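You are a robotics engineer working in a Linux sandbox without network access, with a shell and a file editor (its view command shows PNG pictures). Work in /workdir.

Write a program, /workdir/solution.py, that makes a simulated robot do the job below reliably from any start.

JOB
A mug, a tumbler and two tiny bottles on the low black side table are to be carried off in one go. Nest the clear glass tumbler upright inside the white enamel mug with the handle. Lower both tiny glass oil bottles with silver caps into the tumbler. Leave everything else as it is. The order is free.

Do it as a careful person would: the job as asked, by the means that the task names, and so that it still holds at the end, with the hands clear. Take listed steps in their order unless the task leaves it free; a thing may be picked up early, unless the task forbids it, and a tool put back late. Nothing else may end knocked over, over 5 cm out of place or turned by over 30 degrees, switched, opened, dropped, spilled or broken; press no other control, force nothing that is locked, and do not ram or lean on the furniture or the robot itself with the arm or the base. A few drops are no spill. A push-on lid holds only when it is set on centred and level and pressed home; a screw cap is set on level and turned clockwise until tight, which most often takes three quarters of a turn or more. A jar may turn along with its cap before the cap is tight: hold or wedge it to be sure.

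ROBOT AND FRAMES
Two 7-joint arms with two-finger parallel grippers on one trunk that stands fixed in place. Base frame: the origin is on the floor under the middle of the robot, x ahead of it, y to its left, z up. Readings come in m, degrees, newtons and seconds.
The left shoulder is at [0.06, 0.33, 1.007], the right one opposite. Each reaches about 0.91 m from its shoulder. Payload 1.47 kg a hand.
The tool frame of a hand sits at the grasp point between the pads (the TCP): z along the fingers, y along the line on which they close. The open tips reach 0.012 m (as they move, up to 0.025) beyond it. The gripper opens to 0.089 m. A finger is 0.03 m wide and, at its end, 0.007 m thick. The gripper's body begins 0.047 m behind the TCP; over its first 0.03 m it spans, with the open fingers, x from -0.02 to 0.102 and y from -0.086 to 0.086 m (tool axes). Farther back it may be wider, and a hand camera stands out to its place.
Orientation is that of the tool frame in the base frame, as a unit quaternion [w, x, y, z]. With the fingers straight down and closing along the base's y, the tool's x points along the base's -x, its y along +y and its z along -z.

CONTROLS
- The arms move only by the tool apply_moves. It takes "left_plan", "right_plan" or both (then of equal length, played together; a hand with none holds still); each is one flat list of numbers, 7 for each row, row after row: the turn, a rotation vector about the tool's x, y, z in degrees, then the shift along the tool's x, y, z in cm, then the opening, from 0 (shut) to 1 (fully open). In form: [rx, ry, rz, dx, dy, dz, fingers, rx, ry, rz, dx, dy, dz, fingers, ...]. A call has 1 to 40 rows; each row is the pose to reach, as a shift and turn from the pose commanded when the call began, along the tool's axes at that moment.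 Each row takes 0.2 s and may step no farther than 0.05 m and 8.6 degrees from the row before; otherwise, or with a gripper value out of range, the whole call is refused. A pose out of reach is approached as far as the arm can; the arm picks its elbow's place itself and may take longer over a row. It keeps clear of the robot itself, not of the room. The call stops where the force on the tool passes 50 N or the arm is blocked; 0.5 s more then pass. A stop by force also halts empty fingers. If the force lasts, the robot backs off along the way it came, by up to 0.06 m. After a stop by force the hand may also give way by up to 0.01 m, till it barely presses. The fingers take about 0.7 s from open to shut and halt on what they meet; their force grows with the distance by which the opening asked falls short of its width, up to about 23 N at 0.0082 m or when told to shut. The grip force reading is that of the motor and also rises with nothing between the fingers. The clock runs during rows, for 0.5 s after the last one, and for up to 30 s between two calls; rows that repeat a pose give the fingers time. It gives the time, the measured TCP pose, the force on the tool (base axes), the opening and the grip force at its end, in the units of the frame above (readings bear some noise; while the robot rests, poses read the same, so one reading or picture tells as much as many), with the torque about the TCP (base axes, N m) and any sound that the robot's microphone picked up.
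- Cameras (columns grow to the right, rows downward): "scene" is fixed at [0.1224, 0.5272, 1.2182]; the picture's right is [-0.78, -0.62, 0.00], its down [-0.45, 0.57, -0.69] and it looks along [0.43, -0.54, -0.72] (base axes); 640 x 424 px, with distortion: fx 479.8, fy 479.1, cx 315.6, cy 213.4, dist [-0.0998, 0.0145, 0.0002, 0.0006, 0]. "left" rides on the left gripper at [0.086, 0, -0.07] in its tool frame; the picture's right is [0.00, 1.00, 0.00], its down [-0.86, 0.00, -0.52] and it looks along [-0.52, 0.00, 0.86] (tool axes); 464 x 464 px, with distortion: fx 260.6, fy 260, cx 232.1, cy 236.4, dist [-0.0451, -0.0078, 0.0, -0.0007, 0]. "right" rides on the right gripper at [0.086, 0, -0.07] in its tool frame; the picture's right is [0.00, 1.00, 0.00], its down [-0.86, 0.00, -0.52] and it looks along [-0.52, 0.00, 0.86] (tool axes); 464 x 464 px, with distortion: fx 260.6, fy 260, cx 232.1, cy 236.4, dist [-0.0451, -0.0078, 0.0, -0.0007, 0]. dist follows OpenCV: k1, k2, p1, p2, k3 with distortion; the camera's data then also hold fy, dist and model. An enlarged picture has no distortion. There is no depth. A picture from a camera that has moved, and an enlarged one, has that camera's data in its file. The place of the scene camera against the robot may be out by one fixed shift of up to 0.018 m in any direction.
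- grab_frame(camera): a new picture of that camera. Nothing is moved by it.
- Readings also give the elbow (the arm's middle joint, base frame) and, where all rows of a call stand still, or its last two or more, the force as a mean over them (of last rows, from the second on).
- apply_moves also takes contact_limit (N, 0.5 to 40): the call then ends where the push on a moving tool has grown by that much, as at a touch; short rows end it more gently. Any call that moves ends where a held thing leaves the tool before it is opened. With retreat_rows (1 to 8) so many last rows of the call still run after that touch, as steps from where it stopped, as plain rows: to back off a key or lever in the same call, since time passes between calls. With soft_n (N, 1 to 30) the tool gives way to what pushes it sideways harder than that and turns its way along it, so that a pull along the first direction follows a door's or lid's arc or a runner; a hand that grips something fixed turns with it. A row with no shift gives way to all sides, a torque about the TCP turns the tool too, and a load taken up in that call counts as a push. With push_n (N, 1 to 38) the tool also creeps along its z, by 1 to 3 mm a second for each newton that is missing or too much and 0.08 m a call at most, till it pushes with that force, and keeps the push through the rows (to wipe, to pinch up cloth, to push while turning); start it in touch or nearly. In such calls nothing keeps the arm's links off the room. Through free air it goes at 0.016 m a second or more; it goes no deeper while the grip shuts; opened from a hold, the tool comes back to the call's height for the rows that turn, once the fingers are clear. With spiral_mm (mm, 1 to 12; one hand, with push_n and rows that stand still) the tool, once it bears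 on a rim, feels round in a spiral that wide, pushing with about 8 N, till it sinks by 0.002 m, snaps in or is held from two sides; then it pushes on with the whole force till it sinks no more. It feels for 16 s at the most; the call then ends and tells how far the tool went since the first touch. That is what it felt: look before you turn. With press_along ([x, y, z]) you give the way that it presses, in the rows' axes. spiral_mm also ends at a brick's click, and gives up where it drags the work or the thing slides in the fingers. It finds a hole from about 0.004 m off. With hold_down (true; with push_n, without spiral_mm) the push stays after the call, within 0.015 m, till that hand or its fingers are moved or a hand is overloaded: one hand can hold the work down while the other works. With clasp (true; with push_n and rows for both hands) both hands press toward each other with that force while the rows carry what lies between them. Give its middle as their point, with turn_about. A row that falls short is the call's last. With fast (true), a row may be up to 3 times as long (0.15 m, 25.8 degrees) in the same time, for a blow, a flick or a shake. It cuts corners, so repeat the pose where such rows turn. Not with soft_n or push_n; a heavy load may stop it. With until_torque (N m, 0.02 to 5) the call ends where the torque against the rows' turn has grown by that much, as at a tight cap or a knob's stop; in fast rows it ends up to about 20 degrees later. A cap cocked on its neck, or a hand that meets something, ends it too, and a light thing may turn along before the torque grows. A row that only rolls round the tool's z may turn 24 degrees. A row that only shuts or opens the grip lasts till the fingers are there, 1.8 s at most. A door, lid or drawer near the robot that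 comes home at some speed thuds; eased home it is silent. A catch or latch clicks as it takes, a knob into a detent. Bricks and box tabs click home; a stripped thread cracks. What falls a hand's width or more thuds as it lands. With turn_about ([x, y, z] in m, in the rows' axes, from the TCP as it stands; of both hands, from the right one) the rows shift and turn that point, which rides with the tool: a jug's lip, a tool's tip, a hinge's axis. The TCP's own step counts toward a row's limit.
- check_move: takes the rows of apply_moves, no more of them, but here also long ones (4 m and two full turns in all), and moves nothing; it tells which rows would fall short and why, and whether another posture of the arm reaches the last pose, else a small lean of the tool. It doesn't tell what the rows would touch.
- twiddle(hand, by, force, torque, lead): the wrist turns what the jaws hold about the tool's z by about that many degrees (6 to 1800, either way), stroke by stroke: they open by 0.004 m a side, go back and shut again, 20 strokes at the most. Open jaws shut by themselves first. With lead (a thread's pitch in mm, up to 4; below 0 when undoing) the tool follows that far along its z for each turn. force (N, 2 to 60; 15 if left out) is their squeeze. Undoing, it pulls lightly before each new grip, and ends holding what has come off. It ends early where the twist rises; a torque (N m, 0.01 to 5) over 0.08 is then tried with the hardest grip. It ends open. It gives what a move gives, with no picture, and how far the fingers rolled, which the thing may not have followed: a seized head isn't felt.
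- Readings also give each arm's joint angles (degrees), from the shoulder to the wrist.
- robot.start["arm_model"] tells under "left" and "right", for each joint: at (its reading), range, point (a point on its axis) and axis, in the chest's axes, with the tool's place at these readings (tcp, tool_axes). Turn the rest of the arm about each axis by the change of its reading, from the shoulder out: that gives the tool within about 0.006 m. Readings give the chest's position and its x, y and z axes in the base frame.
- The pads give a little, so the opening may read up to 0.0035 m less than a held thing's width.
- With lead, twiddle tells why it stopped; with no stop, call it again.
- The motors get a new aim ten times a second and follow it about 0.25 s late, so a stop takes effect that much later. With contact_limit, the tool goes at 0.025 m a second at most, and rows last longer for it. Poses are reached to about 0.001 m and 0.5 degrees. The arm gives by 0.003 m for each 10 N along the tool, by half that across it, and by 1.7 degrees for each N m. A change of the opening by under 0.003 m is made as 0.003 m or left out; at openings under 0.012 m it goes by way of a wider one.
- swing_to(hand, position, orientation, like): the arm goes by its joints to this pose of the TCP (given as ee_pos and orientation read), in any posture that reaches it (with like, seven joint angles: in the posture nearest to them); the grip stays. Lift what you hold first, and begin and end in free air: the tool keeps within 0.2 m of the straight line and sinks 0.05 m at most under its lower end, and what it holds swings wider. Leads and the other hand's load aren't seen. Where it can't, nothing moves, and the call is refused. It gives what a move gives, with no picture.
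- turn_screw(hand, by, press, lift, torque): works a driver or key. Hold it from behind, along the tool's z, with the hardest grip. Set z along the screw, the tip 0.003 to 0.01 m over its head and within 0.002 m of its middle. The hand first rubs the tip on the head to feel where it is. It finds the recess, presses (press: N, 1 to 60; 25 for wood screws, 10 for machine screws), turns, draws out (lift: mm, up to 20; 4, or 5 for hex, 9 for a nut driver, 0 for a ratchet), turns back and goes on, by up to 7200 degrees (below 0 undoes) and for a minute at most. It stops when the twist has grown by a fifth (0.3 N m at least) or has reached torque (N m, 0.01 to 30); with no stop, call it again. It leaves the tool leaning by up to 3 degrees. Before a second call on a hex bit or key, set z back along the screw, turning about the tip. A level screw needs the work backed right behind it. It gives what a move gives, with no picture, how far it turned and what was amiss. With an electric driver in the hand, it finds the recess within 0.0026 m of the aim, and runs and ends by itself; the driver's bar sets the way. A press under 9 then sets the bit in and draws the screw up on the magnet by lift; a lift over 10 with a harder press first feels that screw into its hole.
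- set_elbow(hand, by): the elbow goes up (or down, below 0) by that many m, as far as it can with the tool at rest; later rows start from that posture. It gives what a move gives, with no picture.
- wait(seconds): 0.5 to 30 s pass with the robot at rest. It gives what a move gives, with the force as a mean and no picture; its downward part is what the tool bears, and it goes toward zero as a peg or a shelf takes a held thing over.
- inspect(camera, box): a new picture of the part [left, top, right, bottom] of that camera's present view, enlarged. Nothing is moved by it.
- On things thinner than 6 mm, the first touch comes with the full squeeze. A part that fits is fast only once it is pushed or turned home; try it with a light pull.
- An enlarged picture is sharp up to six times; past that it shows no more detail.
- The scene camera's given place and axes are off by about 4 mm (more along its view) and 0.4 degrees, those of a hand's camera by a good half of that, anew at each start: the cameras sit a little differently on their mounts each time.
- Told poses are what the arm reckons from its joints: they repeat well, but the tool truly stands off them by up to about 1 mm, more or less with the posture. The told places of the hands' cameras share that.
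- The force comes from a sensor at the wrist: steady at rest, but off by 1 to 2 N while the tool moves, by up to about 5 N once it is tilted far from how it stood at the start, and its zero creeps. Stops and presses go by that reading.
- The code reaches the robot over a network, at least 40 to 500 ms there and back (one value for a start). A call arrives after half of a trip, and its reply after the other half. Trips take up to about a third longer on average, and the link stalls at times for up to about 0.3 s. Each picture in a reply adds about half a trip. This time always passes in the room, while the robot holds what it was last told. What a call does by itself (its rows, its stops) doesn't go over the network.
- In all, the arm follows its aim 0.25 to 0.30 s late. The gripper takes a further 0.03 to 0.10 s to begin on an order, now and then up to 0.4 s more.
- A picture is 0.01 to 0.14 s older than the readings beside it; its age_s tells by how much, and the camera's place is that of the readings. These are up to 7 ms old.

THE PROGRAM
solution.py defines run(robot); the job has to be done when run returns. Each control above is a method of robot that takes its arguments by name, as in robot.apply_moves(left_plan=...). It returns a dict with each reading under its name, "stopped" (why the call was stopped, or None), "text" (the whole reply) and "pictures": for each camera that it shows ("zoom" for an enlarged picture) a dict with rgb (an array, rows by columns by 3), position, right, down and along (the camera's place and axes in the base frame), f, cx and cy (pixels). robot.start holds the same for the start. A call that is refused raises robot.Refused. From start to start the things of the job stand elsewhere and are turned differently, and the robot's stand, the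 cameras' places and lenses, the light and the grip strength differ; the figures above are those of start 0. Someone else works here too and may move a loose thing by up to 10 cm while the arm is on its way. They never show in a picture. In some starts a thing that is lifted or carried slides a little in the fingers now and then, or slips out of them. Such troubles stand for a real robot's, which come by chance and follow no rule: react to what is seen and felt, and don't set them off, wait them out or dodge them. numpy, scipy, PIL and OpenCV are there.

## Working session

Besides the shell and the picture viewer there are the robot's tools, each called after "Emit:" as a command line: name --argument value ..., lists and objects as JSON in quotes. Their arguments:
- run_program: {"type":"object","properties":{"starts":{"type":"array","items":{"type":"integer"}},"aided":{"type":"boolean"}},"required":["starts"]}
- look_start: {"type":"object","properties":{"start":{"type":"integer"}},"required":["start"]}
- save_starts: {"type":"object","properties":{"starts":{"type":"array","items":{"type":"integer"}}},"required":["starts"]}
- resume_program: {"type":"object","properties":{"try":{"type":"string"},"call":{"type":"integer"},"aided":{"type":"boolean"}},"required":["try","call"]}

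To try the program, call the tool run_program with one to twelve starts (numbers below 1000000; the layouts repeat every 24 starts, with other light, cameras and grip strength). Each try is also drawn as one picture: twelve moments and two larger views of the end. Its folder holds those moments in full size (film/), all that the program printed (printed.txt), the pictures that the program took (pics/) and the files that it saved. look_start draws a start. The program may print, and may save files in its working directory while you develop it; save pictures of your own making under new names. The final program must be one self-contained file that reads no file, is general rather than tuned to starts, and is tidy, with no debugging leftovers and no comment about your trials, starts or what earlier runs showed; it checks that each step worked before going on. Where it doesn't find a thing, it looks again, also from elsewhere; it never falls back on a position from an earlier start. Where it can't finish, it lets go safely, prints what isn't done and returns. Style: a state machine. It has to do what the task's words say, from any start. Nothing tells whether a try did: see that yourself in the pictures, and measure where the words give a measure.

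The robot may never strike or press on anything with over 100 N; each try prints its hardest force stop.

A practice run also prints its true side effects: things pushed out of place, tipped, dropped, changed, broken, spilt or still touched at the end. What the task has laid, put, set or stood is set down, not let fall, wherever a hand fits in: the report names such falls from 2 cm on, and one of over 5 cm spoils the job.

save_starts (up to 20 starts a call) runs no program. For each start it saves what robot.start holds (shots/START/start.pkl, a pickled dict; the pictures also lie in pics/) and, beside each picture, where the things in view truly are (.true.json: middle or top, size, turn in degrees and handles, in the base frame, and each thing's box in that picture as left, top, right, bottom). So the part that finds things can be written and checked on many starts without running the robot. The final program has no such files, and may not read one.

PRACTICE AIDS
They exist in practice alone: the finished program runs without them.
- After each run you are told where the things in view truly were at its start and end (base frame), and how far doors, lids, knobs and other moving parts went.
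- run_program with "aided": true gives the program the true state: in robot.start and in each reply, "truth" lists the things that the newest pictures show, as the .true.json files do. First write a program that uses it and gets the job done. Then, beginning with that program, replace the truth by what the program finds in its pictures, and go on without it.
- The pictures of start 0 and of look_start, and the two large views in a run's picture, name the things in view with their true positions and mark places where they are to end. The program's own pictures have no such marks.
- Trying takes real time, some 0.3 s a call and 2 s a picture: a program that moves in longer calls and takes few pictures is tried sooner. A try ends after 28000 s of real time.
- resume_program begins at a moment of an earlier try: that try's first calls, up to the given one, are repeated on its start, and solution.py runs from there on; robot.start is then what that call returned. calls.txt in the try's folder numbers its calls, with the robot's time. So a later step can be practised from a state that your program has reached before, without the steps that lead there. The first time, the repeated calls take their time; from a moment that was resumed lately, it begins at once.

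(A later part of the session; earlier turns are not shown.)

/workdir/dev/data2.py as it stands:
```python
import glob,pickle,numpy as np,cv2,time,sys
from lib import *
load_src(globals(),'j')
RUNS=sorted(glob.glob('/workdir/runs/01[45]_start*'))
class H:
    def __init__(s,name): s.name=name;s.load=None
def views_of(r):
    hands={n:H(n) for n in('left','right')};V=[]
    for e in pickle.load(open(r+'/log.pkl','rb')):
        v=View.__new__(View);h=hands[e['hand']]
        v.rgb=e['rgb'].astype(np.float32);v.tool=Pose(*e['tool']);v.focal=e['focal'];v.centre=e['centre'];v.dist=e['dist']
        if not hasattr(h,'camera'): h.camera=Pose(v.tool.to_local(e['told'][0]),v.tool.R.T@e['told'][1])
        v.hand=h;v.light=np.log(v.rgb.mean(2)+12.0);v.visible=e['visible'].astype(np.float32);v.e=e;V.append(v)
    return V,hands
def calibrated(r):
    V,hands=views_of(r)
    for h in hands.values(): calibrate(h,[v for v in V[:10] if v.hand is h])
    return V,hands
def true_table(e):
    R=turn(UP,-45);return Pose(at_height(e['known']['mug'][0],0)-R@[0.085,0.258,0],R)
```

```bash
cd /workdir; wc -l src/*; cat src/j_sight.py
```

```text
  104 src/a_head.py
  119 src/b_arm.py
  155 src/c_room.py
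  148 src/e_view.py
   50 src/f_table.py
   97 src/g_cues.py
  125 src/h_hand.py
  166 src/i_plan.py
  162 src/j_sight.py
  533 src/k_job.py
 1659 total
# ---------------------------------------------------------------- keeping track of the things

class Sight:
    """Keeps the room up to date from the pictures that the hands take."""

    def __init__(self, hands, room):
        self.hands, self.room = hands, room
        self.mug, self.tumbler, *self.bottles, self.tube, self.massager = room.things
        self.first_views = [hand.first_view for hand in hands]      # kept until the first survey
        self.bare = None            # a patch and, on it, the distance to anything that lies on the table
        self.guesses = []           # (bottle, place) where the last survey hints at a lying bottle

    def find_table(self, views):
        self.first_views += views
        within_reach = Pose(np.array([0.3, 0.15, 0.0]), turn(UP, -45))
        fits = table_fits(self.first_views, within_reach, 0.4, np.linspace(-30, 30, 51), 0.004, 0.5)
        best, table = fits[0]
        rival = next(fit for fit, frame in fits if flat_distance(frame.p, table.p) > 0.06)
        if best < max(0.45, 1.12 * rival):
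            raise Trouble("the table cannot be made out")
        self.room.table = table

    def find_things(self, views):
        if self.first_views:
            views = self.first_views + views
            for hand in self.hands:
                calibrate(hand, [view for view in views if view.hand is hand])
            self.room.table = table_fits(views, self.room.table, 0.03, np.linspace(-3, 3, 25), 0.0015, 0.1)[0][1]
            self.first_views = []
        fine, medium, coarse = (Patch(self.room.table, (0, 0), (TABLE_SIZE[0], 0.33), cell)
                                for cell in (0.00125, 0.002, 0.003))
        self.find_obstacles(views, coarse)
        self.find_vessels(views, fine)
        self.find_standing_bottles(views, fine)
        self.guess_lying_bottles(views, medium)

    def find_obstacles(self, views, patch):
        column = white_column(views, patch, TABLE_TOP + np.linspace(0.02, 0.14, 5))
        knob = sum(wooden_knob(view, patch, TABLE_TOP + self.massager.mark[1]) for view in views)
        for thing, scores, least in ((self.tube, column, 0.62), (self.massager, knob, 0.9)):
            score, foot = patch.best(scores, TABLE_TOP)
            if score > least:
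                thing.foot = foot
            elif thing.foot is None:
                raise Trouble(f"the {thing.name} is not seen")
        cluttered = (lighter_than_table(views, patch, TABLE_TOP + 0.005) < 0.35).mean(0) < 0.15
        self.bare = patch, ndimage.distance_transform_edt(~cluttered) * patch.cell

    def find_vessels(self, views, patch):
        """A tumbler that is not on the table may be in the mug, which only a close look can tell."""
        mug, tumbler = self.mug, self.tumbler
        rims = sum(spread(blue_rim(view, patch, TABLE_TOP + mug.mark[1]), 0.03) for view in views)
        score, foot = patch.best(rims, TABLE_TOP)
        if score < 0.2:
            raise Trouble("the mug is not seen")
        self.move_mug(foot)
        free = self.room.space(patch.flat, (mug, self.tube, self.massager)) > 0.025
        rims = sum(spread(glass_line(view, patch, TABLE_TOP + tumbler.mark[1]), 0.2) for view in views)
        score, foot = patch.best(rims * free, TABLE_TOP)
        tumbler.foot = foot if score > 0.3 else mug.foot + NESTED_FOOT * UP

    def find_standing_bottles(self, views, patch):
        """A cap also shows, more weakly, at the height of the other one, so the strongest go first."""
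        free = (self.room.space(patch.flat, ()) > 0.005) & (flat_distance(patch.flat, self.mug.foot) > 0.09)
        found = []
        for bottle in self.bottles:
            spots = sum(cap_spot(view, patch, TABLE_TOP + bottle.length) for view in views)
            found += [(*peak, bottle) for peak in patch.peaks(spots * free, TABLE_TOP, 0.02, 2)]
            if not bottle.within(self.tumbler, 0.035):
                bottle.foot = None
        taken = {}
        for score, foot, bottle in sorted(found, key=lambda entry: -entry[0]):
            alone = all(flat_distance(foot, other) > 0.02 for other in taken.values())
            if score > 1.5 and alone and bottle not in taken:
                taken[bottle] = bottle.foot = foot
                bottle.axis = UP

    def guess_lying_bottles(self, views, patch):
        self.guesses = []
        for bottle in (bottle for bottle in self.bottles if bottle.foot is None):
            maps = sum(lying_blur(view, patch, TABLE_TOP + bottle.radius, bottle, range(0, 360, 15)) for view in views)
            free = self.room.space(patch.flat, (self.mug, self.tumbler)) > 0.008
            peaks = patch.peaks(maps.max(0) * free, TABLE_TOP, 0.03, 3)
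            self.guesses += [(bottle, foot) for score, foot in peaks if score > 0.9]

    def nested(self):
        return self.tumbler.within(self.mug, 0.008)

    def move_mug(self, foot):
        """What is in the mug goes with it."""
        for thing in (self.tumbler, *self.bottles):
            if thing.within(self.mug, 0.035):
                thing.foot = thing.foot + foot - self.mug.foot
        self.mug.foot = foot

    def confirm(self, hand, thing):
        """Take a close look at a thing and correct its place. Tells whether it is about where it was."""
        if thing.lying:
            return self.look_for_lying(hand, thing, thing.foot)
        view = hand.close_view(thing.top, thing.mark[0] + 0.025)
        patch = Patch.around(thing.foot, 0.013, 0.0004)
        cue, least = {self.mug: (blue_rim, 0.3), self.tumbler: (glass_edges, 0.18)}.get(thing, (cap_edge, 0.25))
        rises = NESTED_FEET if thing is self.tumbler and self.nested() else [0.0]
        maps = np.array([cue(view, patch, TABLE_TOP + rise + thing.mark[1]) for rise in rises])
        score, foot, layer = patch.best_of(maps - np.median(maps), TABLE_TOP)
        if score < least or flat_distance(foot, thing.foot) > 0.012:
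            return False
        thing.foot = foot + rises[layer] * UP
        return True

    def follow_slide(self, hand):
        """The held tumbler may slide down in the fingers; its rim shows by how much."""
        foot = hand.pose.to_base(hand.load.offset)
        rim, slides = foot + self.tumbler.mark[1] * UP, np.arange(-0.004, GRIP_DEPTH, 0.0005)
        view, patch = hand.close_view(rim, 0.05), Patch.around(foot, 0.004, 0.0004)
        score, _, layer = patch.best_of(np.array([glass_edges(view, patch, z) for z in rim[2] - slides]), 0)
        if score > 0.3 and slides[layer] > 0.002:
            hand.load.offset = hand.pose.to_local(foot - slides[layer] * UP)

    def look_for_lying(self, hand, bottle, place, span=0.013, least=0.35):
        """Whether the bottle lies within `span` of a place, clear of the other one; if so, note how."""
        view = hand.close_view(place + bottle.radius * UP, span + bottle.length / 2 + 0.01)
        patch, yaws = Patch.around(place, span, 0.0005), np.arange(0, 360, 3)
        other = [thing for thing in self.bottles if thing is not bottle]
        free = (flat_distance(patch.flat, place) < span) & (self.room.space(patch.flat, other) > 0.005)
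        maps = lying_edges(view, patch, place[2] + bottle.radius, bottle, yaws)
        score, foot, layer = patch.best_of(maps * free, place[2])
        if score > least:
            bottle.foot, bottle.axis = foot, heading(yaws[layer])
        return score > least

    def find_mug_again(self, hand):
        patch = Patch.around(self.mug.foot, 0.13, 0.00125)
        score, foot = patch.best(blue_rim(hand.wide_view(), patch, self.mug.top[2]), TABLE_TOP)
        if score > 0.14:
            self.move_mug(foot)
        return score > 0.14

    def look_into(self, hand):
        """From straight above, find the bottles that are or may be in the tumbler. One that was held on
        its side until well below the rim may lean there in any way, and counts even if its shape is unclear."""
        floor = self.tumbler.foot + GLASS_FLOOR * UP
        patch = Patch.around(floor, 0.027, 0.0004)
        scores = cap_edge(hand.close_view(self.tumbler.top, 0.05), patch, floor[2] + 0.04)
        scores *= flat_distance(patch.flat, floor) < 0.027
        caps = [foot for score, foot in patch.peaks(scores, floor[2], 0.015, 2) if score > 0.24]
        inside = [bottle for bottle in self.bottles if bottle.within(self.tumbler, 0.035)]
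        lost = [bottle for bottle in self.bottles if bottle.foot is None]
        for bottle in sorted(inside, key=lambda bottle: bottle.lying) + lost:
            if caps:
                caps.sort(key=lambda foot: flat_distance(foot, bottle.foot) if bottle in inside else 0)
                bottle.foot, bottle.axis = caps.pop(0), UP
            elif not self.look_for_lying(hand, bottle, floor, 0.036 - bottle.length / 2, 0.44):
                if bottle in inside and not bottle.lying:
                    bottle.foot = None

    def bare_around(self, spots):
        """The distances from spots on the table to anything that lay there at the last survey."""
        patch, distance = self.bare
        return patch.read(distance, spots[None])[0]
```

```bash
cd /workdir; cat dev/h3.py; cat dev/h2.py; cat dev/build.py
```

```text
from data2 import *
D=pickle.load(open('/tmp/caps.pkl','rb'))
names=('tall bottle','short bottle')
def W(m,w,s):
    m=m.astype(np.float32)
    if not m.any(): return m
    if w>1: m=ndimage.maximum_filter(m,w)
    return cv2.GaussianBlur(m,(0,0),s) if s else m
for w,s in((1,0),(3,0),(3,1.0),(5,1.0),(5,1.5)):
    right=[];diff=[];false=[];pair=[];err=[]
    for d in D:
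        T=Pose(*d['T']);patch=Patch(T,(0,0),(0.55,0.33),0.00125);K=d['K'];room=Room(T,[])
        free=(room.space(patch.flat,())>0.005)&(flat_distance(patch.flat,K['mug'][0])>0.09)
        M=[sum(W(m,w,s) for m in ms)*free for ms in d['maps']]
        st=[K[n][1]<10 and abs(K[n][0][2]-0.45)<0.003 for n in names]
        near=[flat_distance(patch.flat,K[n][0])<0.025 for n in names];tag=f"{d['run']}/{d['k']}"
        sc=[[float((M[h]*near[b]).max()) for h in(0,1)] for b in(0,1)]
        for b in(0,1):
            if st[b]:
                right.append((sc[b][b],tag,b));diff.append((sc[b][b]-sc[b][1-b],tag,b))
                err.append(1000*flat_distance(patch.best(M[b]*near[b],0)[1],K[names[b]][0]))
        if all(st): pair.append((sc[0][0]+sc[1][1]-sc[0][1]-sc[1][0],tag))
        rest=np.ones_like(free)
        for b in(0,1):
            if st[b]: rest&=~near[b]
        v,p=patch.best(np.maximum(*M)*rest,0)
        lying=any(not st[b] and flat_distance(p,K[names[b]][0])<0.04 for b in(0,1))
        false.append((v,tag,T.to_local(p)[:2].round(2).tolist(),'L' if lying else ''))
    f=lambda L,n:' '.join(f"{x[0]:.2f}:{x[1][2:].replace('_start','s')}{''.join(map(str,x[2:]))}" for x in L[:n])
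    print('== widen',w,s,'n',len(right),'err 50/95/max',np.percentile(err,[50,95,100]).round(1))
    print(' right',np.percentile([x[0] for x in right],[5,50]).round(2),f(sorted(right),8))
    print(' false',np.percentile([x[0] for x in false],[50,95]).round(2),f(sorted(false)[::-1],8))
    print(' diff ',np.percentile([x[0] for x in diff],[5,50]).round(2),f(sorted(diff),8))
    print(' pair ',f(sorted(pair),5))
# cache the per-view cap maps of every logged survey
from data3 import *
RR_=[r[:-8] for r in sorted(glob.glob('/workdir/runs/*/log.pkl')) if int(r[14:17])>=18]
def job(r):
    try: V,S,T=load(r)
    except Exception as e: return []
    out=[];patch=Patch(T,(0,0),(0.55,0.33),0.00125)
    for k,views in enumerate(S):
        K=views[-1].e['known']
        if not all(n in K for n in('tall bottle','short bottle','mug')): continue
        maps=np.array([[cap_spot(v,patch,TABLE_TOP+h) for v in views] for h in(0.05,0.028)]).astype(np.float16)
        out.append(dict(run=r[14:],k=k,T=(T.p,T.R),K=K,maps=maps))
    return out
if __name__=='__main__':
    with Pool(2) as p: D=sum(p.map(job,RR_,1),[])
    pickle.dump(D,open('/tmp/caps.pkl','wb'));print(len(D))
import glob,sys,os
files={os.path.basename(f):f for f in glob.glob('/workdir/src/*.py')}
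for extra in sys.argv[1:]:
    files[os.path.basename(extra)]=extra
s=''.join(open(files[k]).read() for k in sorted(files))
open('/workdir/solution.py','w').write(s)
print(len(s.splitlines()),'lines')
```

```bash
cd /workdir; cat src/a_head.py src/b_arm.py src/c_room.py src/e_view.py
```

```text
"""Nest the glass tumbler in the enamel mug and lower both tiny oil bottles into the tumbler.

The program is a state machine (class Job). It finds the table and the things on it in its
pictures, calibrates the hand cameras on the fingers, and plans each motion against a model
of the arms and the room. A thing that cannot be taken from above and brought to its place
by one hand is first stood on a free spot of the table. Lengths are in metres.
"""
import itertools
from dataclasses import dataclass

import cv2
import numpy as np
from scipy import ndimage
from scipy.sparse import coo_matrix
from scipy.sparse.csgraph import dijkstra
from scipy.spatial.transform import Rotation

UP = np.array([0.0, 0.0, 1.0])
FULL_OPEN = 0.0889
MOST_STRETCH = 0.645    # from shoulder to wrist, a little short of the straight arm
LEAST_GAP = 0.002       # to other things, on slow straight moves
SWING_GAP = 0.02        # to other things, while an arm swings by its joints
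LOOK_BACK = 0.05        # how far behind a grasp the hand takes its last look
SPINS = 105             # degrees by which a carried thing may be turned, either way

TABLE_TOP = 0.45
TABLE_SIZE = (0.55, 0.50)


class Trouble(Exception):
    """A step did not work out; the state machine decides what follows."""


# ---------------------------------------------------------------- geometry

def unit(v):
    v = np.asarray(v, float)
    return v / np.linalg.norm(v, axis=-1, keepdims=True)


def heading(degrees):
    a = np.radians(degrees)
    return np.stack([np.cos(a), np.sin(a), np.zeros_like(a)], -1)


def bearing(v):
    return float(np.degrees(np.arctan2(v[1], v[0])))


def at_height(p, z):
    return np.array([p[0], p[1], z], float)


def flat_distance(a, b):
    return np.linalg.norm(np.asarray(a)[..., :2] - np.asarray(b)[..., :2], axis=-1)


def turn(axis, degrees):
    return Rotation.from_rotvec(unit(axis) * np.radians(degrees)).as_matrix()


def angle_between(a, b):
    return np.degrees(Rotation.from_matrix(a.T @ b).magnitude())


def tool_axes(yaw, tilt=0.0):
    """Fingers down with the camera on the side `yaw`, then pointed toward that side by `tilt`."""
    x = heading(yaw)
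    axes = np.stack([x, np.cross(-UP, x), -UP], 1)
    return axes @ turn([0, 1, 0], tilt)


@dataclass
class Pose:
    p: np.ndarray
    R: np.ndarray

    def shifted(self, by):
        return Pose(self.p + by, self.R)

    def backed(self, by):
        """Drawn back along the fingers."""
        return Pose(self.p - by * self.R[:, 2], self.R)

    def to_base(self, local):
        return self.p + np.asarray(local) @ self.R.T

    def to_local(self, points):
        return (np.asarray(points) - self.p) @ self.R

    def carrying(self, local):
        """The pose of something that rides on this frame."""
        return Pose(self.to_base(local.p), self.R @ local.R)


def poses_between(a, b, step, step_degrees):
    """Evenly spaced poses on the straight way from a to b, without a itself."""
    spin = Rotation.from_matrix(a.R.T @ b.R).as_rotvec()
    n = int(max(1, np.ceil(np.linalg.norm(b.p - a.p) / step),
                np.ceil(np.degrees(np.linalg.norm(spin)) / step_degrees)))
    return [Pose(a.p + (b.p - a.p) * k / n, a.R @ Rotation.from_rotvec(spin * k / n).as_matrix())
            for k in range(1, n + 1)]


# ---------------------------------------------------------------- the arms' shape and motion

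# Edges (from, to) of an open finger's outline as its camera sees it; y counts from the pad's face.
FINGER_EDGES = np.array([[(0.0124, 0.0109, -0.0213), (0.0124, 0.0109, -0.0083)],
                         [(0.0124, 0.0062, 0.0137), (0.0124, 0.0025, 0.0137)],
                         [(0.0092, 0.0, 0.0104), (-0.0108, 0.0, 0.0104)],
                         [(-0.0140, 0.0, 0.0064), (-0.0140, 0.0, -0.0216)]])


def tip_reach(opening):
    """How far the finger tips stand beyond the TCP at this opening."""
    return np.sqrt(0.055 ** 2 - (opening / 2 - 0.009) ** 2) - 0.030


def hand_spheres(opening):
    """Spheres (x, y, z, radius in the tool frame) that cover the gripper and its camera."""
    tip, half = tip_reach(opening), opening / 2
    swing = np.arcsin((half - 0.009) / 0.055) + np.radians(33)
    spheres = []
    for side in (-1, 1):
        for x in (-0.0105, 0.0, 0.0105):
            spheres += [(x, side * (half + 0.003 + back / 20), tip - back, 0.004 + back / 25)
                        for back in (0.004, 0.013, 0.023, 0.033)]
        spheres += [(x, side * (half + 0.011), tip - 0.046, 0.010) for x in (-0.008, 0.008)]
        spheres += [(0, side * (half + 0.026), tip - 0.061, 0.012),
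                    (0, side * (0.035 + 0.044 * np.sin(swing)), -0.091 + 0.044 * np.cos(swing), 0.012)]
        spheres += [(0, side * 0.030, -0.068, 0.027), (0, side * 0.022, -0.100, 0.035),
                    (0, side * 0.012, -0.132, 0.040)]
    spheres += [(0, 0, -0.068, 0.027), (-0.040, 0, -0.105, 0.028), (0, -0.044, -0.165, 0.015),
                (0.088, 0, -0.076, 0.022), (0.066, 0, -0.094, 0.012), (0.048, 0, -0.108, 0.012),
                (0, 0, -0.170, 0.041), (0, 0, -0.205, 0.045), (0, 0, -0.245, 0.052)]
    return np.array(spheres)


class Arm:
    """Kinematics of one arm for batches of joint angles (radians), in the base frame."""

    def __init__(self, model, chest):
        self.zero = np.radians(model["at"])
        self.low, self.high = np.radians(model["range"]).T
        self.low[5] += np.radians(15.5)     # the robot moves the elbow rather than bend the wrist farther
        self.points = chest.to_base(model["point"])
        self.axes = unit(np.array(model["axis"]) @ chest.R.T)
        self.tcp = chest.to_base(model["tcp"])
        self.tool = Rotation.from_matrix(chest.R @ np.array(model["tool_axes"]).T).as_matrix()
        self.cross = [np.cross(np.eye(3), axis) for axis in self.axes]
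        self.shoulder = self.points[1]
        upper, elbow, wrist = self.points[2:5]
        fore = self.axes[4] * ((elbow - wrist) @ self.axes[4])
        links = [(1, self.shoulder + (upper - self.shoulder) * k, 0.080) for k in (0.0, 0.3, 0.6)]
        links += [(3, elbow + self.axes[3] * k, 0.085) for k in (-0.035, 0.035)]
        links += [(3, wrist + fore * k, 0.062) for k in (0.9, 0.7, 0.55)]
        links += [(4, wrist + fore * k, 0.070) for k in (0.38, 0.2)]
        links += [(4, wrist + self.axes[5] * k, 0.056) for k in (-0.035, 0.0, 0.035)]
        self.link_index = [link[0] for link in links]
        self.link_centres = np.array([link[1] for link in links])
        self.link_radii = np.array([link[2] for link in links])

    def frames(self, q):
        """Rotation and shift of each link against the arm's reference posture."""
        R = np.broadcast_to(np.eye(3), (len(q), 3, 3))
        t = np.zeros((len(q), 3))
        out = []
        for j, K in enumerate(self.cross):
            a = (q[:, j] - self.zero[j])[:, None, None]
            joint = np.eye(3) + np.sin(a) * K + (1 - np.cos(a)) * (K @ K)
            turned = R @ joint
            t = t + R @ self.points[j] - turned @ self.points[j]
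            R = turned
            out.append((R, t))
        return out

    def forward(self, q):
        R, t = self.frames(q)[-1]
        return R @ self.tcp + t, R @ self.tool

    def pose(self, q):
        p, R = self.forward(q[None])
        return Pose(p[0], R[0])

    def solve(self, p, R, q, held=None):
        """Joint angles for the tool poses p, R, and whether each pose is reached. As on the robot,
        the joints turn as little as they can from q; the joint `held` does not turn at all."""
        q, margin = np.array(q, float), np.radians(4)
        reached, todo = np.zeros(len(q), bool), np.arange(len(q))
        for _ in range(24):
            frames = self.frames(q[todo])
            tcp = frames[-1][0] @ self.tcp + frames[-1][1]
            spin = Rotation.from_matrix(R[todo] @ (frames[-1][0] @ self.tool).transpose(0, 2, 1)).as_rotvec()
            error = np.concatenate([p[todo] - tcp, 0.25 * spin], 1)
            size = np.linalg.norm(error, axis=1)
            axes = np.stack([F @ self.axes[j] * (j != held) for j, (F, _) in enumerate(frames)], 1)
            points = np.stack([F @ self.points[j] + t for j, (F, t) in enumerate(frames)], 1)
            J = np.concatenate([np.cross(axes, tcp[:, None] - points), 0.25 * axes], 2)
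            damping = (1e-5 + 0.02 * size)[:, None, None] * np.eye(6)
            step = (J @ np.linalg.solve(J.transpose(0, 2, 1) @ J + damping, error[..., None]))[..., 0]
            step /= np.maximum(1, np.abs(step).max(1, keepdims=True) / 0.4)
            q[todo] = np.clip(q[todo] + step, self.low + margin, self.high - margin)
            reached[todo] = size < 5e-4
            todo = todo[size >= 5e-4]
            if not len(todo):
                break
        return q, reached & (self.stretch(q) < MOST_STRETCH)

    def stretch(self, q):
        """Distance from the shoulder to the wrist; it is largest with a straight elbow."""
        R, t = self.frames(q)[4]
        return np.linalg.norm(R @ self.points[4] + t - self.shoulder, axis=1)

    def spheres(self, q, on_tool):
        """Centres (n, m, 3) and radii (m) of the links' spheres followed by those on the tool."""
        frames = self.frames(q)
        links = [frames[j][0] @ c + frames[j][1] for j, c in zip(self.link_index, self.link_centres)]
        R, t = frames[-1]
        tool = (self.tcp + on_tool[:, :3] @ self.tool.T) @ R.transpose(0, 2, 1) + t[:, None]
        return (np.concatenate([np.stack(links, 1), tool], 1),
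                np.concatenate([self.link_radii, on_tool[:, 3]]))


# ---------------------------------------------------------------- the things and the room

NESTED_FOOT = 0.021     # the nested tumbler's foot over the table
WEDGE = 0.022           # it may bind in the mug up to this far over that seat
NESTED_FEET = NESTED_FOOT + np.linspace(0, WEDGE, 12)
GLASS_FLOOR = 0.011     # the tumbler's inner floor over its foot
GRIP_DEPTH = 0.023      # how far below its rim the finger tips take it
HELD_SPHERE = 0.012


@dataclass(eq=False)
class Thing:
    """A loose thing. `cover` lists upright cylinders (radius, height) that enclose it, `mark` is
    the level circle (radius, height) by which it is seen, and `foot` is where it was last seen."""
    name: str
    cover: tuple
    mark: tuple
    foot = None
    axis = UP       # from its bottom to its top

    @property
    def lying(self):
        return self.axis[2] < 0.5

    @property
    def height(self):
        return max(height for _, height in self.cover)

    @property
    def top(self):
        """The middle of the mark."""
        return self.foot + self.mark[1] * UP

    def within(self, vessel, slack):
        """Whether the foot is inside the vessel, no farther than `slack` from its axis."""
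        return (self.foot is not None and vessel.foot is not None
                and flat_distance(self.foot, vessel.foot) < slack and self.foot[2] < vessel.top[2] - 0.03)

    def across(self, points):
        """The level distance of points from the middle of its cover."""
        return flat_distance(points, self.foot)

    def sphere_centres(self):
        """Where spheres of the size HELD_SPHERE stand for the thing while it is held."""
        round_it = heading(np.arange(0, 360, 45.0)) * (self.cover[0][0] - HELD_SPHERE)
        levels = np.linspace(HELD_SPHERE, self.height - HELD_SPHERE, 3)
        return (self.foot + round_it[:, None] + levels[:, None] * UP).reshape(-1, 3)


class Bottle(Thing):
    """A bottle that has slipped may lie on its side; its foot is then the point under its middle."""
    radius = 0.012

    def __init__(self, name, length, neck, body_grip, cap_grip):
        self.name, self.length = name, length
        self.neck = neck                # the height at which the cap begins
        self.body_grip = body_grip      # the height at which slanted fingers take its body
        self.cap_grip = cap_grip        # the height of the finger tips when they take its cap from above

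    @property
    def cover(self):
        if self.lying:
            return ((self.radius + 0.002, 2 * self.radius),)
        return (self.radius, self.neck), (0.008, self.length)

    @property
    def mark(self):
        return (self.length / 2, self.radius) if self.lying else (0.0065, self.length)

    def across(self, points):
        """The cover of a lying bottle is drawn out along its axis."""
        along = np.clip((points - self.foot) @ self.axis, 0.007 - self.length / 2, self.length / 2 - 0.007)
        return flat_distance(points, self.foot + along[..., None] * self.axis)

    def sphere_centres(self):
        along = np.linspace(-1, 1, 3) * (self.length / 2 - HELD_SPHERE)
        return self.foot + self.height / 2 * UP + along[:, None] * self.axis


def the_things():
    """The things of the job, then the two tall ones that stand in the way."""
    return (Thing("mug", ((0.046, 0.081), (0.078, 0.066)), (0.0435, 0.079)),
            Thing("tumbler", ((0.041, 0.092),), (0.0387, 0.092)),
            Bottle("tall bottle", 0.050, 0.040, 0.030, 0.039),
            Bottle("short bottle", 0.028, 0.022, 0.020, 0.022),
            Thing("tube", ((0.026, 0.06), (0.030, 0.11), (0.033, 0.145), (0.036, 0.183)), (0.023, 0.03)),
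            Thing("massager", ((0.048, 0.11), (0.035, 0.135), (0.018, 0.16), (0.012, 0.275)), (0.009, 0.258)))


# Boxes (low corner, high corner) that the arms keep out of, in the table's frame.
FURNITURE = np.array([
    [0.0, 0.0, 0.0, *TABLE_SIZE, TABLE_TOP - 0.012],   # the table, less the room that fingers need
    [0.562, -0.062, 0.0, 1.2, 0.5, 0.737],             # the rack to its right
    [0.588, -0.040, 0.0, 1.2, 0.5, 0.785],             # the mixer on the rack, in three steps
    [0.588, 0.058, 0.0, 1.2, 0.5, 0.835],
    [0.588, 0.178, 0.0, 1.2, 0.5, 0.925],
    [0.27, 0.275, 0.0, 0.51, 0.5, 0.56],               # the telephone, in two steps
    [0.27, 0.335, 0.0, 0.51, 0.5, 0.69],
    [0.09, 0.335, 0.0, 0.28, 0.5, 0.52],               # the case beside it
    [-0.206, 0.238, 0.0, -0.166, 0.278, 2.0],          # the pole of the floor lamp
    [-2.0, 0.495, 0.0, 2.0, 1.0, 3.0],                 # the wall
])
# The same for the robot's own platform and the feet of its arms, in the base frame.
TRUNK = np.array([[-0.16, -0.48, 0.0, 0.16, 0.48, 0.74],
                  [-0.005, 0.265, 0.0, 0.125, 0.395, 0.88],
                  [-0.005, -0.395, 0.0, 0.125, -0.265, 0.88]])


def outside(*excess):
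    """The signed distance to a shape from how far a point exceeds it along each of its axes."""
    return np.sqrt(sum(np.maximum(e, 0) ** 2 for e in excess)) + np.minimum(np.maximum.reduce(excess), 0)


def from_boxes(points, boxes):
    x, y, z = np.moveaxis(points, -1, 0).astype(np.float32, order="C")
    nearest = np.inf
    for box in boxes.tolist():
        excess = [np.maximum(box[k] - c, c - box[k + 3]) for k, c in enumerate((x, y, z))]
        nearest = np.minimum(nearest, outside(*excess))
    return nearest


class Room:
    """Distances to the furniture, which goes with the table, and to the loose things."""

    def __init__(self, table, things):
        self.table, self.things = table, things

    def distance(self, points, ignore=()):
        """A large thing that has not been seen may stand anywhere on the table."""
        unseen = [[0, 0, 0, *TABLE_SIZE, TABLE_TOP + thing.height] for thing in self.things
                  if thing.foot is None and not isinstance(thing, Bottle)]
        nearest = np.minimum(from_boxes(self.table.to_local(points), np.vstack([FURNITURE, *unseen])),
                             from_boxes(points, TRUNK))
        for thing in self.things:
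            if thing.foot is not None and thing not in ignore:
                across = thing.across(points)
                for radius, height in thing.cover:
                    nearest = np.minimum(nearest, outside(across - radius, points[..., 2] - thing.foot[2] - height))
        return nearest

    def space(self, points, things):
        """How far places on the table are from the fixed things on and beside it and from these loose ones."""
        loose = [thing.across(points) - thing.cover[0][0] for thing in things if thing.foot is not None]
        return np.minimum.reduce([from_boxes(self.table.to_local(points), FURNITURE[1:]), *loose])

    def from_edge(self, points):
        """How far points lie inside the outline of the table."""
        local = self.table.to_local(points)[..., :2]
        return np.minimum(local, TABLE_SIZE - local).min(-1)

    def on_table(self, x, y):
        return self.table.to_base([x, y, TABLE_TOP])


# ---------------------------------------------------------------- pictures

class View:
    """One picture from a hand's camera, with the pose that the tool had."""

    def __init__(self, picture, hand):
        self.rgb = np.asarray(picture["rgb"], np.float32)
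        self.focal = np.array([picture["f"], picture.get("fy", picture["f"])])
        self.centre = np.array([picture["cx"], picture["cy"]])
        self.dist = np.array(picture.get("dist", np.zeros(5)), float)
        self.hand, self.tool = hand, hand.pose
        self.light = np.log(self.rgb.mean(2) + 12.0)
        self.visible = self._not_behind_gripper()

    @property
    def camera(self):
        return self.tool.carrying(self.hand.camera)

    def pixels(self, points):
        return self.project(self.camera.to_local(points))

    def project(self, local):
        depth = np.maximum(local[..., 2], 1e-3)
        x, y = local[..., 0] / depth, local[..., 1] / depth
        k1, k2, p1, p2, _ = self.dist
        r = np.minimum(x * x + y * y, 2.5)
        gain = 1 + k1 * r + k2 * r * r
        bent = [x * gain + 2 * p1 * x * y + p2 * (r + 2 * x * x),
                y * gain + p1 * (r + 2 * y * y) + 2 * p2 * x * y]
        return np.stack(bent, -1) * self.focal + self.centre

    def _not_behind_gripper(self):
        mask = np.ones(self.light.shape, np.uint8)
        tip, half = tip_reach(self.hand.opening) + 0.002, self.hand.opening / 2
        parts = [[(x, y, z) for x in (-0.024, 0.026) for y in (-0.06, 0.06) for z in (-0.046, -0.08)]]
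        finger = [(half - 0.002, tip), (half + 0.010, tip), (half + 0.012, tip - 0.035), (half - 0.002, tip - 0.06)]
        joint = [(half, tip - 0.036), (half + 0.018, tip - 0.036), (half + 0.042, tip - 0.066), (half, tip - 0.066)]
        parts += [[(x, side * y, z) for x in (-0.018, 0.018) for y, z in shape]
                  for shape in (finger, joint) for side in (-1, 1)]
        for part in parts:
            corners = np.clip(self.pixels(self.tool.to_base(part)), -4000, 4000).astype(np.int32)
            cv2.fillConvexPoly(mask, cv2.convexHull(corners), 0)
        return mask.astype(np.float32)

    def tint(self, *weights):
        """A weighted sum of the logarithms of red, green and blue."""
        return np.log(self.rgb + 12.0) @ np.float32(weights)

    def sample(self, image, points):
        """An image's values at a grid of points, and 1 or 0 for whether those are in sight."""
        px = np.clip(self.pixels(points), -50, 5000)
        return read(image, px), np.float32(read(self.visible, px, cv2.BORDER_CONSTANT) > 0.99)

    def around(self, image, patch, z, groups):
        """An image's values at groups of level offsets from every cell of a patch at height z: for each
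        group an array (offsets, rows, columns), and lastly one that tells where the last group is in sight."""
        values, seen = self.sample(image, patch.widened(np.linalg.norm(groups, axis=-1).max()).at(z))
        values = cv2.GaussianBlur(values, (0, 0), 0.00025 / patch.cell)
        middles = (np.array(values.shape[::-1]) - 1) / 2 + (groups @ patch.frame.R)[..., :2] / patch.cell

        def shifted(layer, group):
            return np.array([cv2.getRectSubPix(layer, patch.size, tuple(middle)) for middle in group])

        return [shifted(values, group) for group in middles] + [shifted(seen, middles[-1])]

    def rings(self, image, patch, z, radii, count=48):
        """The same for circles round the cells."""
        return self.around(image, patch, z, np.multiply.outer(radii, heading(np.arange(count) * 360 / count)))


class Patch:
    """A level grid of points; pictures are resampled on it, so level circles look round."""

    def __init__(self, frame, low, high, cell):
        self.frame, self.low, self.high, self.cell = frame, np.array(low, float), np.array(high, float), cell
        u, v = np.meshgrid(*(np.arange(a, b + cell / 2, cell) for a, b in zip(low, high)))
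        self.flat = frame.to_base(np.stack([u, v, np.zeros_like(u)], -1))
        self.size = u.shape[::-1]

    @classmethod
    def around(cls, point, half, cell):
        return cls(Pose(at_height(point, 0), np.eye(3)), (-half, -half), (half, half), cell)

    def widened(self, by):
        by = (by // self.cell + 2) * self.cell
        return Patch(self.frame, self.low - by, self.high + by, self.cell)

    def at(self, z):
        return self.flat + z * UP

    def read(self, layer, points):
        """A map on this grid, read at a grid of points."""
        return read(layer, (self.frame.to_local(points)[..., :2] - self.low) / self.cell)

    def best(self, scores, z):
        """The highest value of a map on this grid, and its point at height z."""
        cell = np.unravel_index(scores.argmax(), scores.shape)
        return float(scores[cell]), self.flat[cell] + z * UP

    def best_of(self, maps, z):
        """The same for a stack of maps, and which of them it is in."""
        layer = maps.max((1, 2)).argmax()
        return (*self.best(maps[layer], z), layer)

    def peaks(self, scores, z, apart, count):
        """Several high values of a map that lie well apart, with their points, the highest first."""
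        found = [self.best(scores, z)]
        while len(found) < count:
            scores = np.where(flat_distance(self.flat, found[-1][1]) > apart, scores, -np.inf)
            found.append(self.best(scores, z))
        return found


def read(image, pixels, border=cv2.BORDER_REPLICATE):
    return cv2.remap(np.float32(image), np.float32(pixels), None, cv2.INTER_LINEAR, borderMode=border)


def squash(value, knee):
    """Limit a contrast to between -1 and 1, so that a few strong edges cannot outvote a whole shape."""
    return value / (np.abs(value) + knee)


def spread(scores, floor):
    """What a map has over a floor, widened, so that views add up which differ a little on a thin rim's place."""
    return cv2.GaussianBlur(np.maximum(ndimage.maximum_filter(scores, 5) - floor, 0), (0, 0), 1.0)


def calibrate(hand, views):
    """Correct the camera's place on the hand so that the open fingers lie where its pictures show them."""
    lens = views[0]
    ends = np.concatenate([(FINGER_EDGES + [0, FULL_OPEN / 2, 0]) * [1, side, 1] for side in (1, -1)])
    ends[len(FINGER_EDGES):] = ends[len(FINGER_EDGES):, ::-1].copy()
    points = hand.camera.to_local(np.linspace(ends[:, 0], ends[:, 1], 9))
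    along = unit(lens.project(points[-1]) - lens.project(points[0]))
    smooth = cv2.GaussianBlur(np.mean([view.rgb.mean(2) for view in views], 0), (0, 0), 1.0)
    outward = np.tile(along[:, ::-1] * [-1, 1], (len(points), 1))
    cube = np.array(list(itertools.product(np.linspace(-1, 1, 21), repeat=3))) * [1, 1, 1.6]
    shift = np.zeros(3)
    for span in (0.008, 0.0012, 0.0003):
        shifts = shift + span * cube
        px = lens.project(points.reshape(-1, 3) - shifts[:, None])
        fit = squash(read(smooth, px + outward) - read(smooth, px - outward), 30).mean(1)
        shift = shifts[fit.argmax()]
    if fit.max() < 0.12:
        raise Trouble(f"the {hand.name} camera does not make out its fingers")
    hand.camera = Pose(hand.camera.to_base(shift), hand.camera.R)
```

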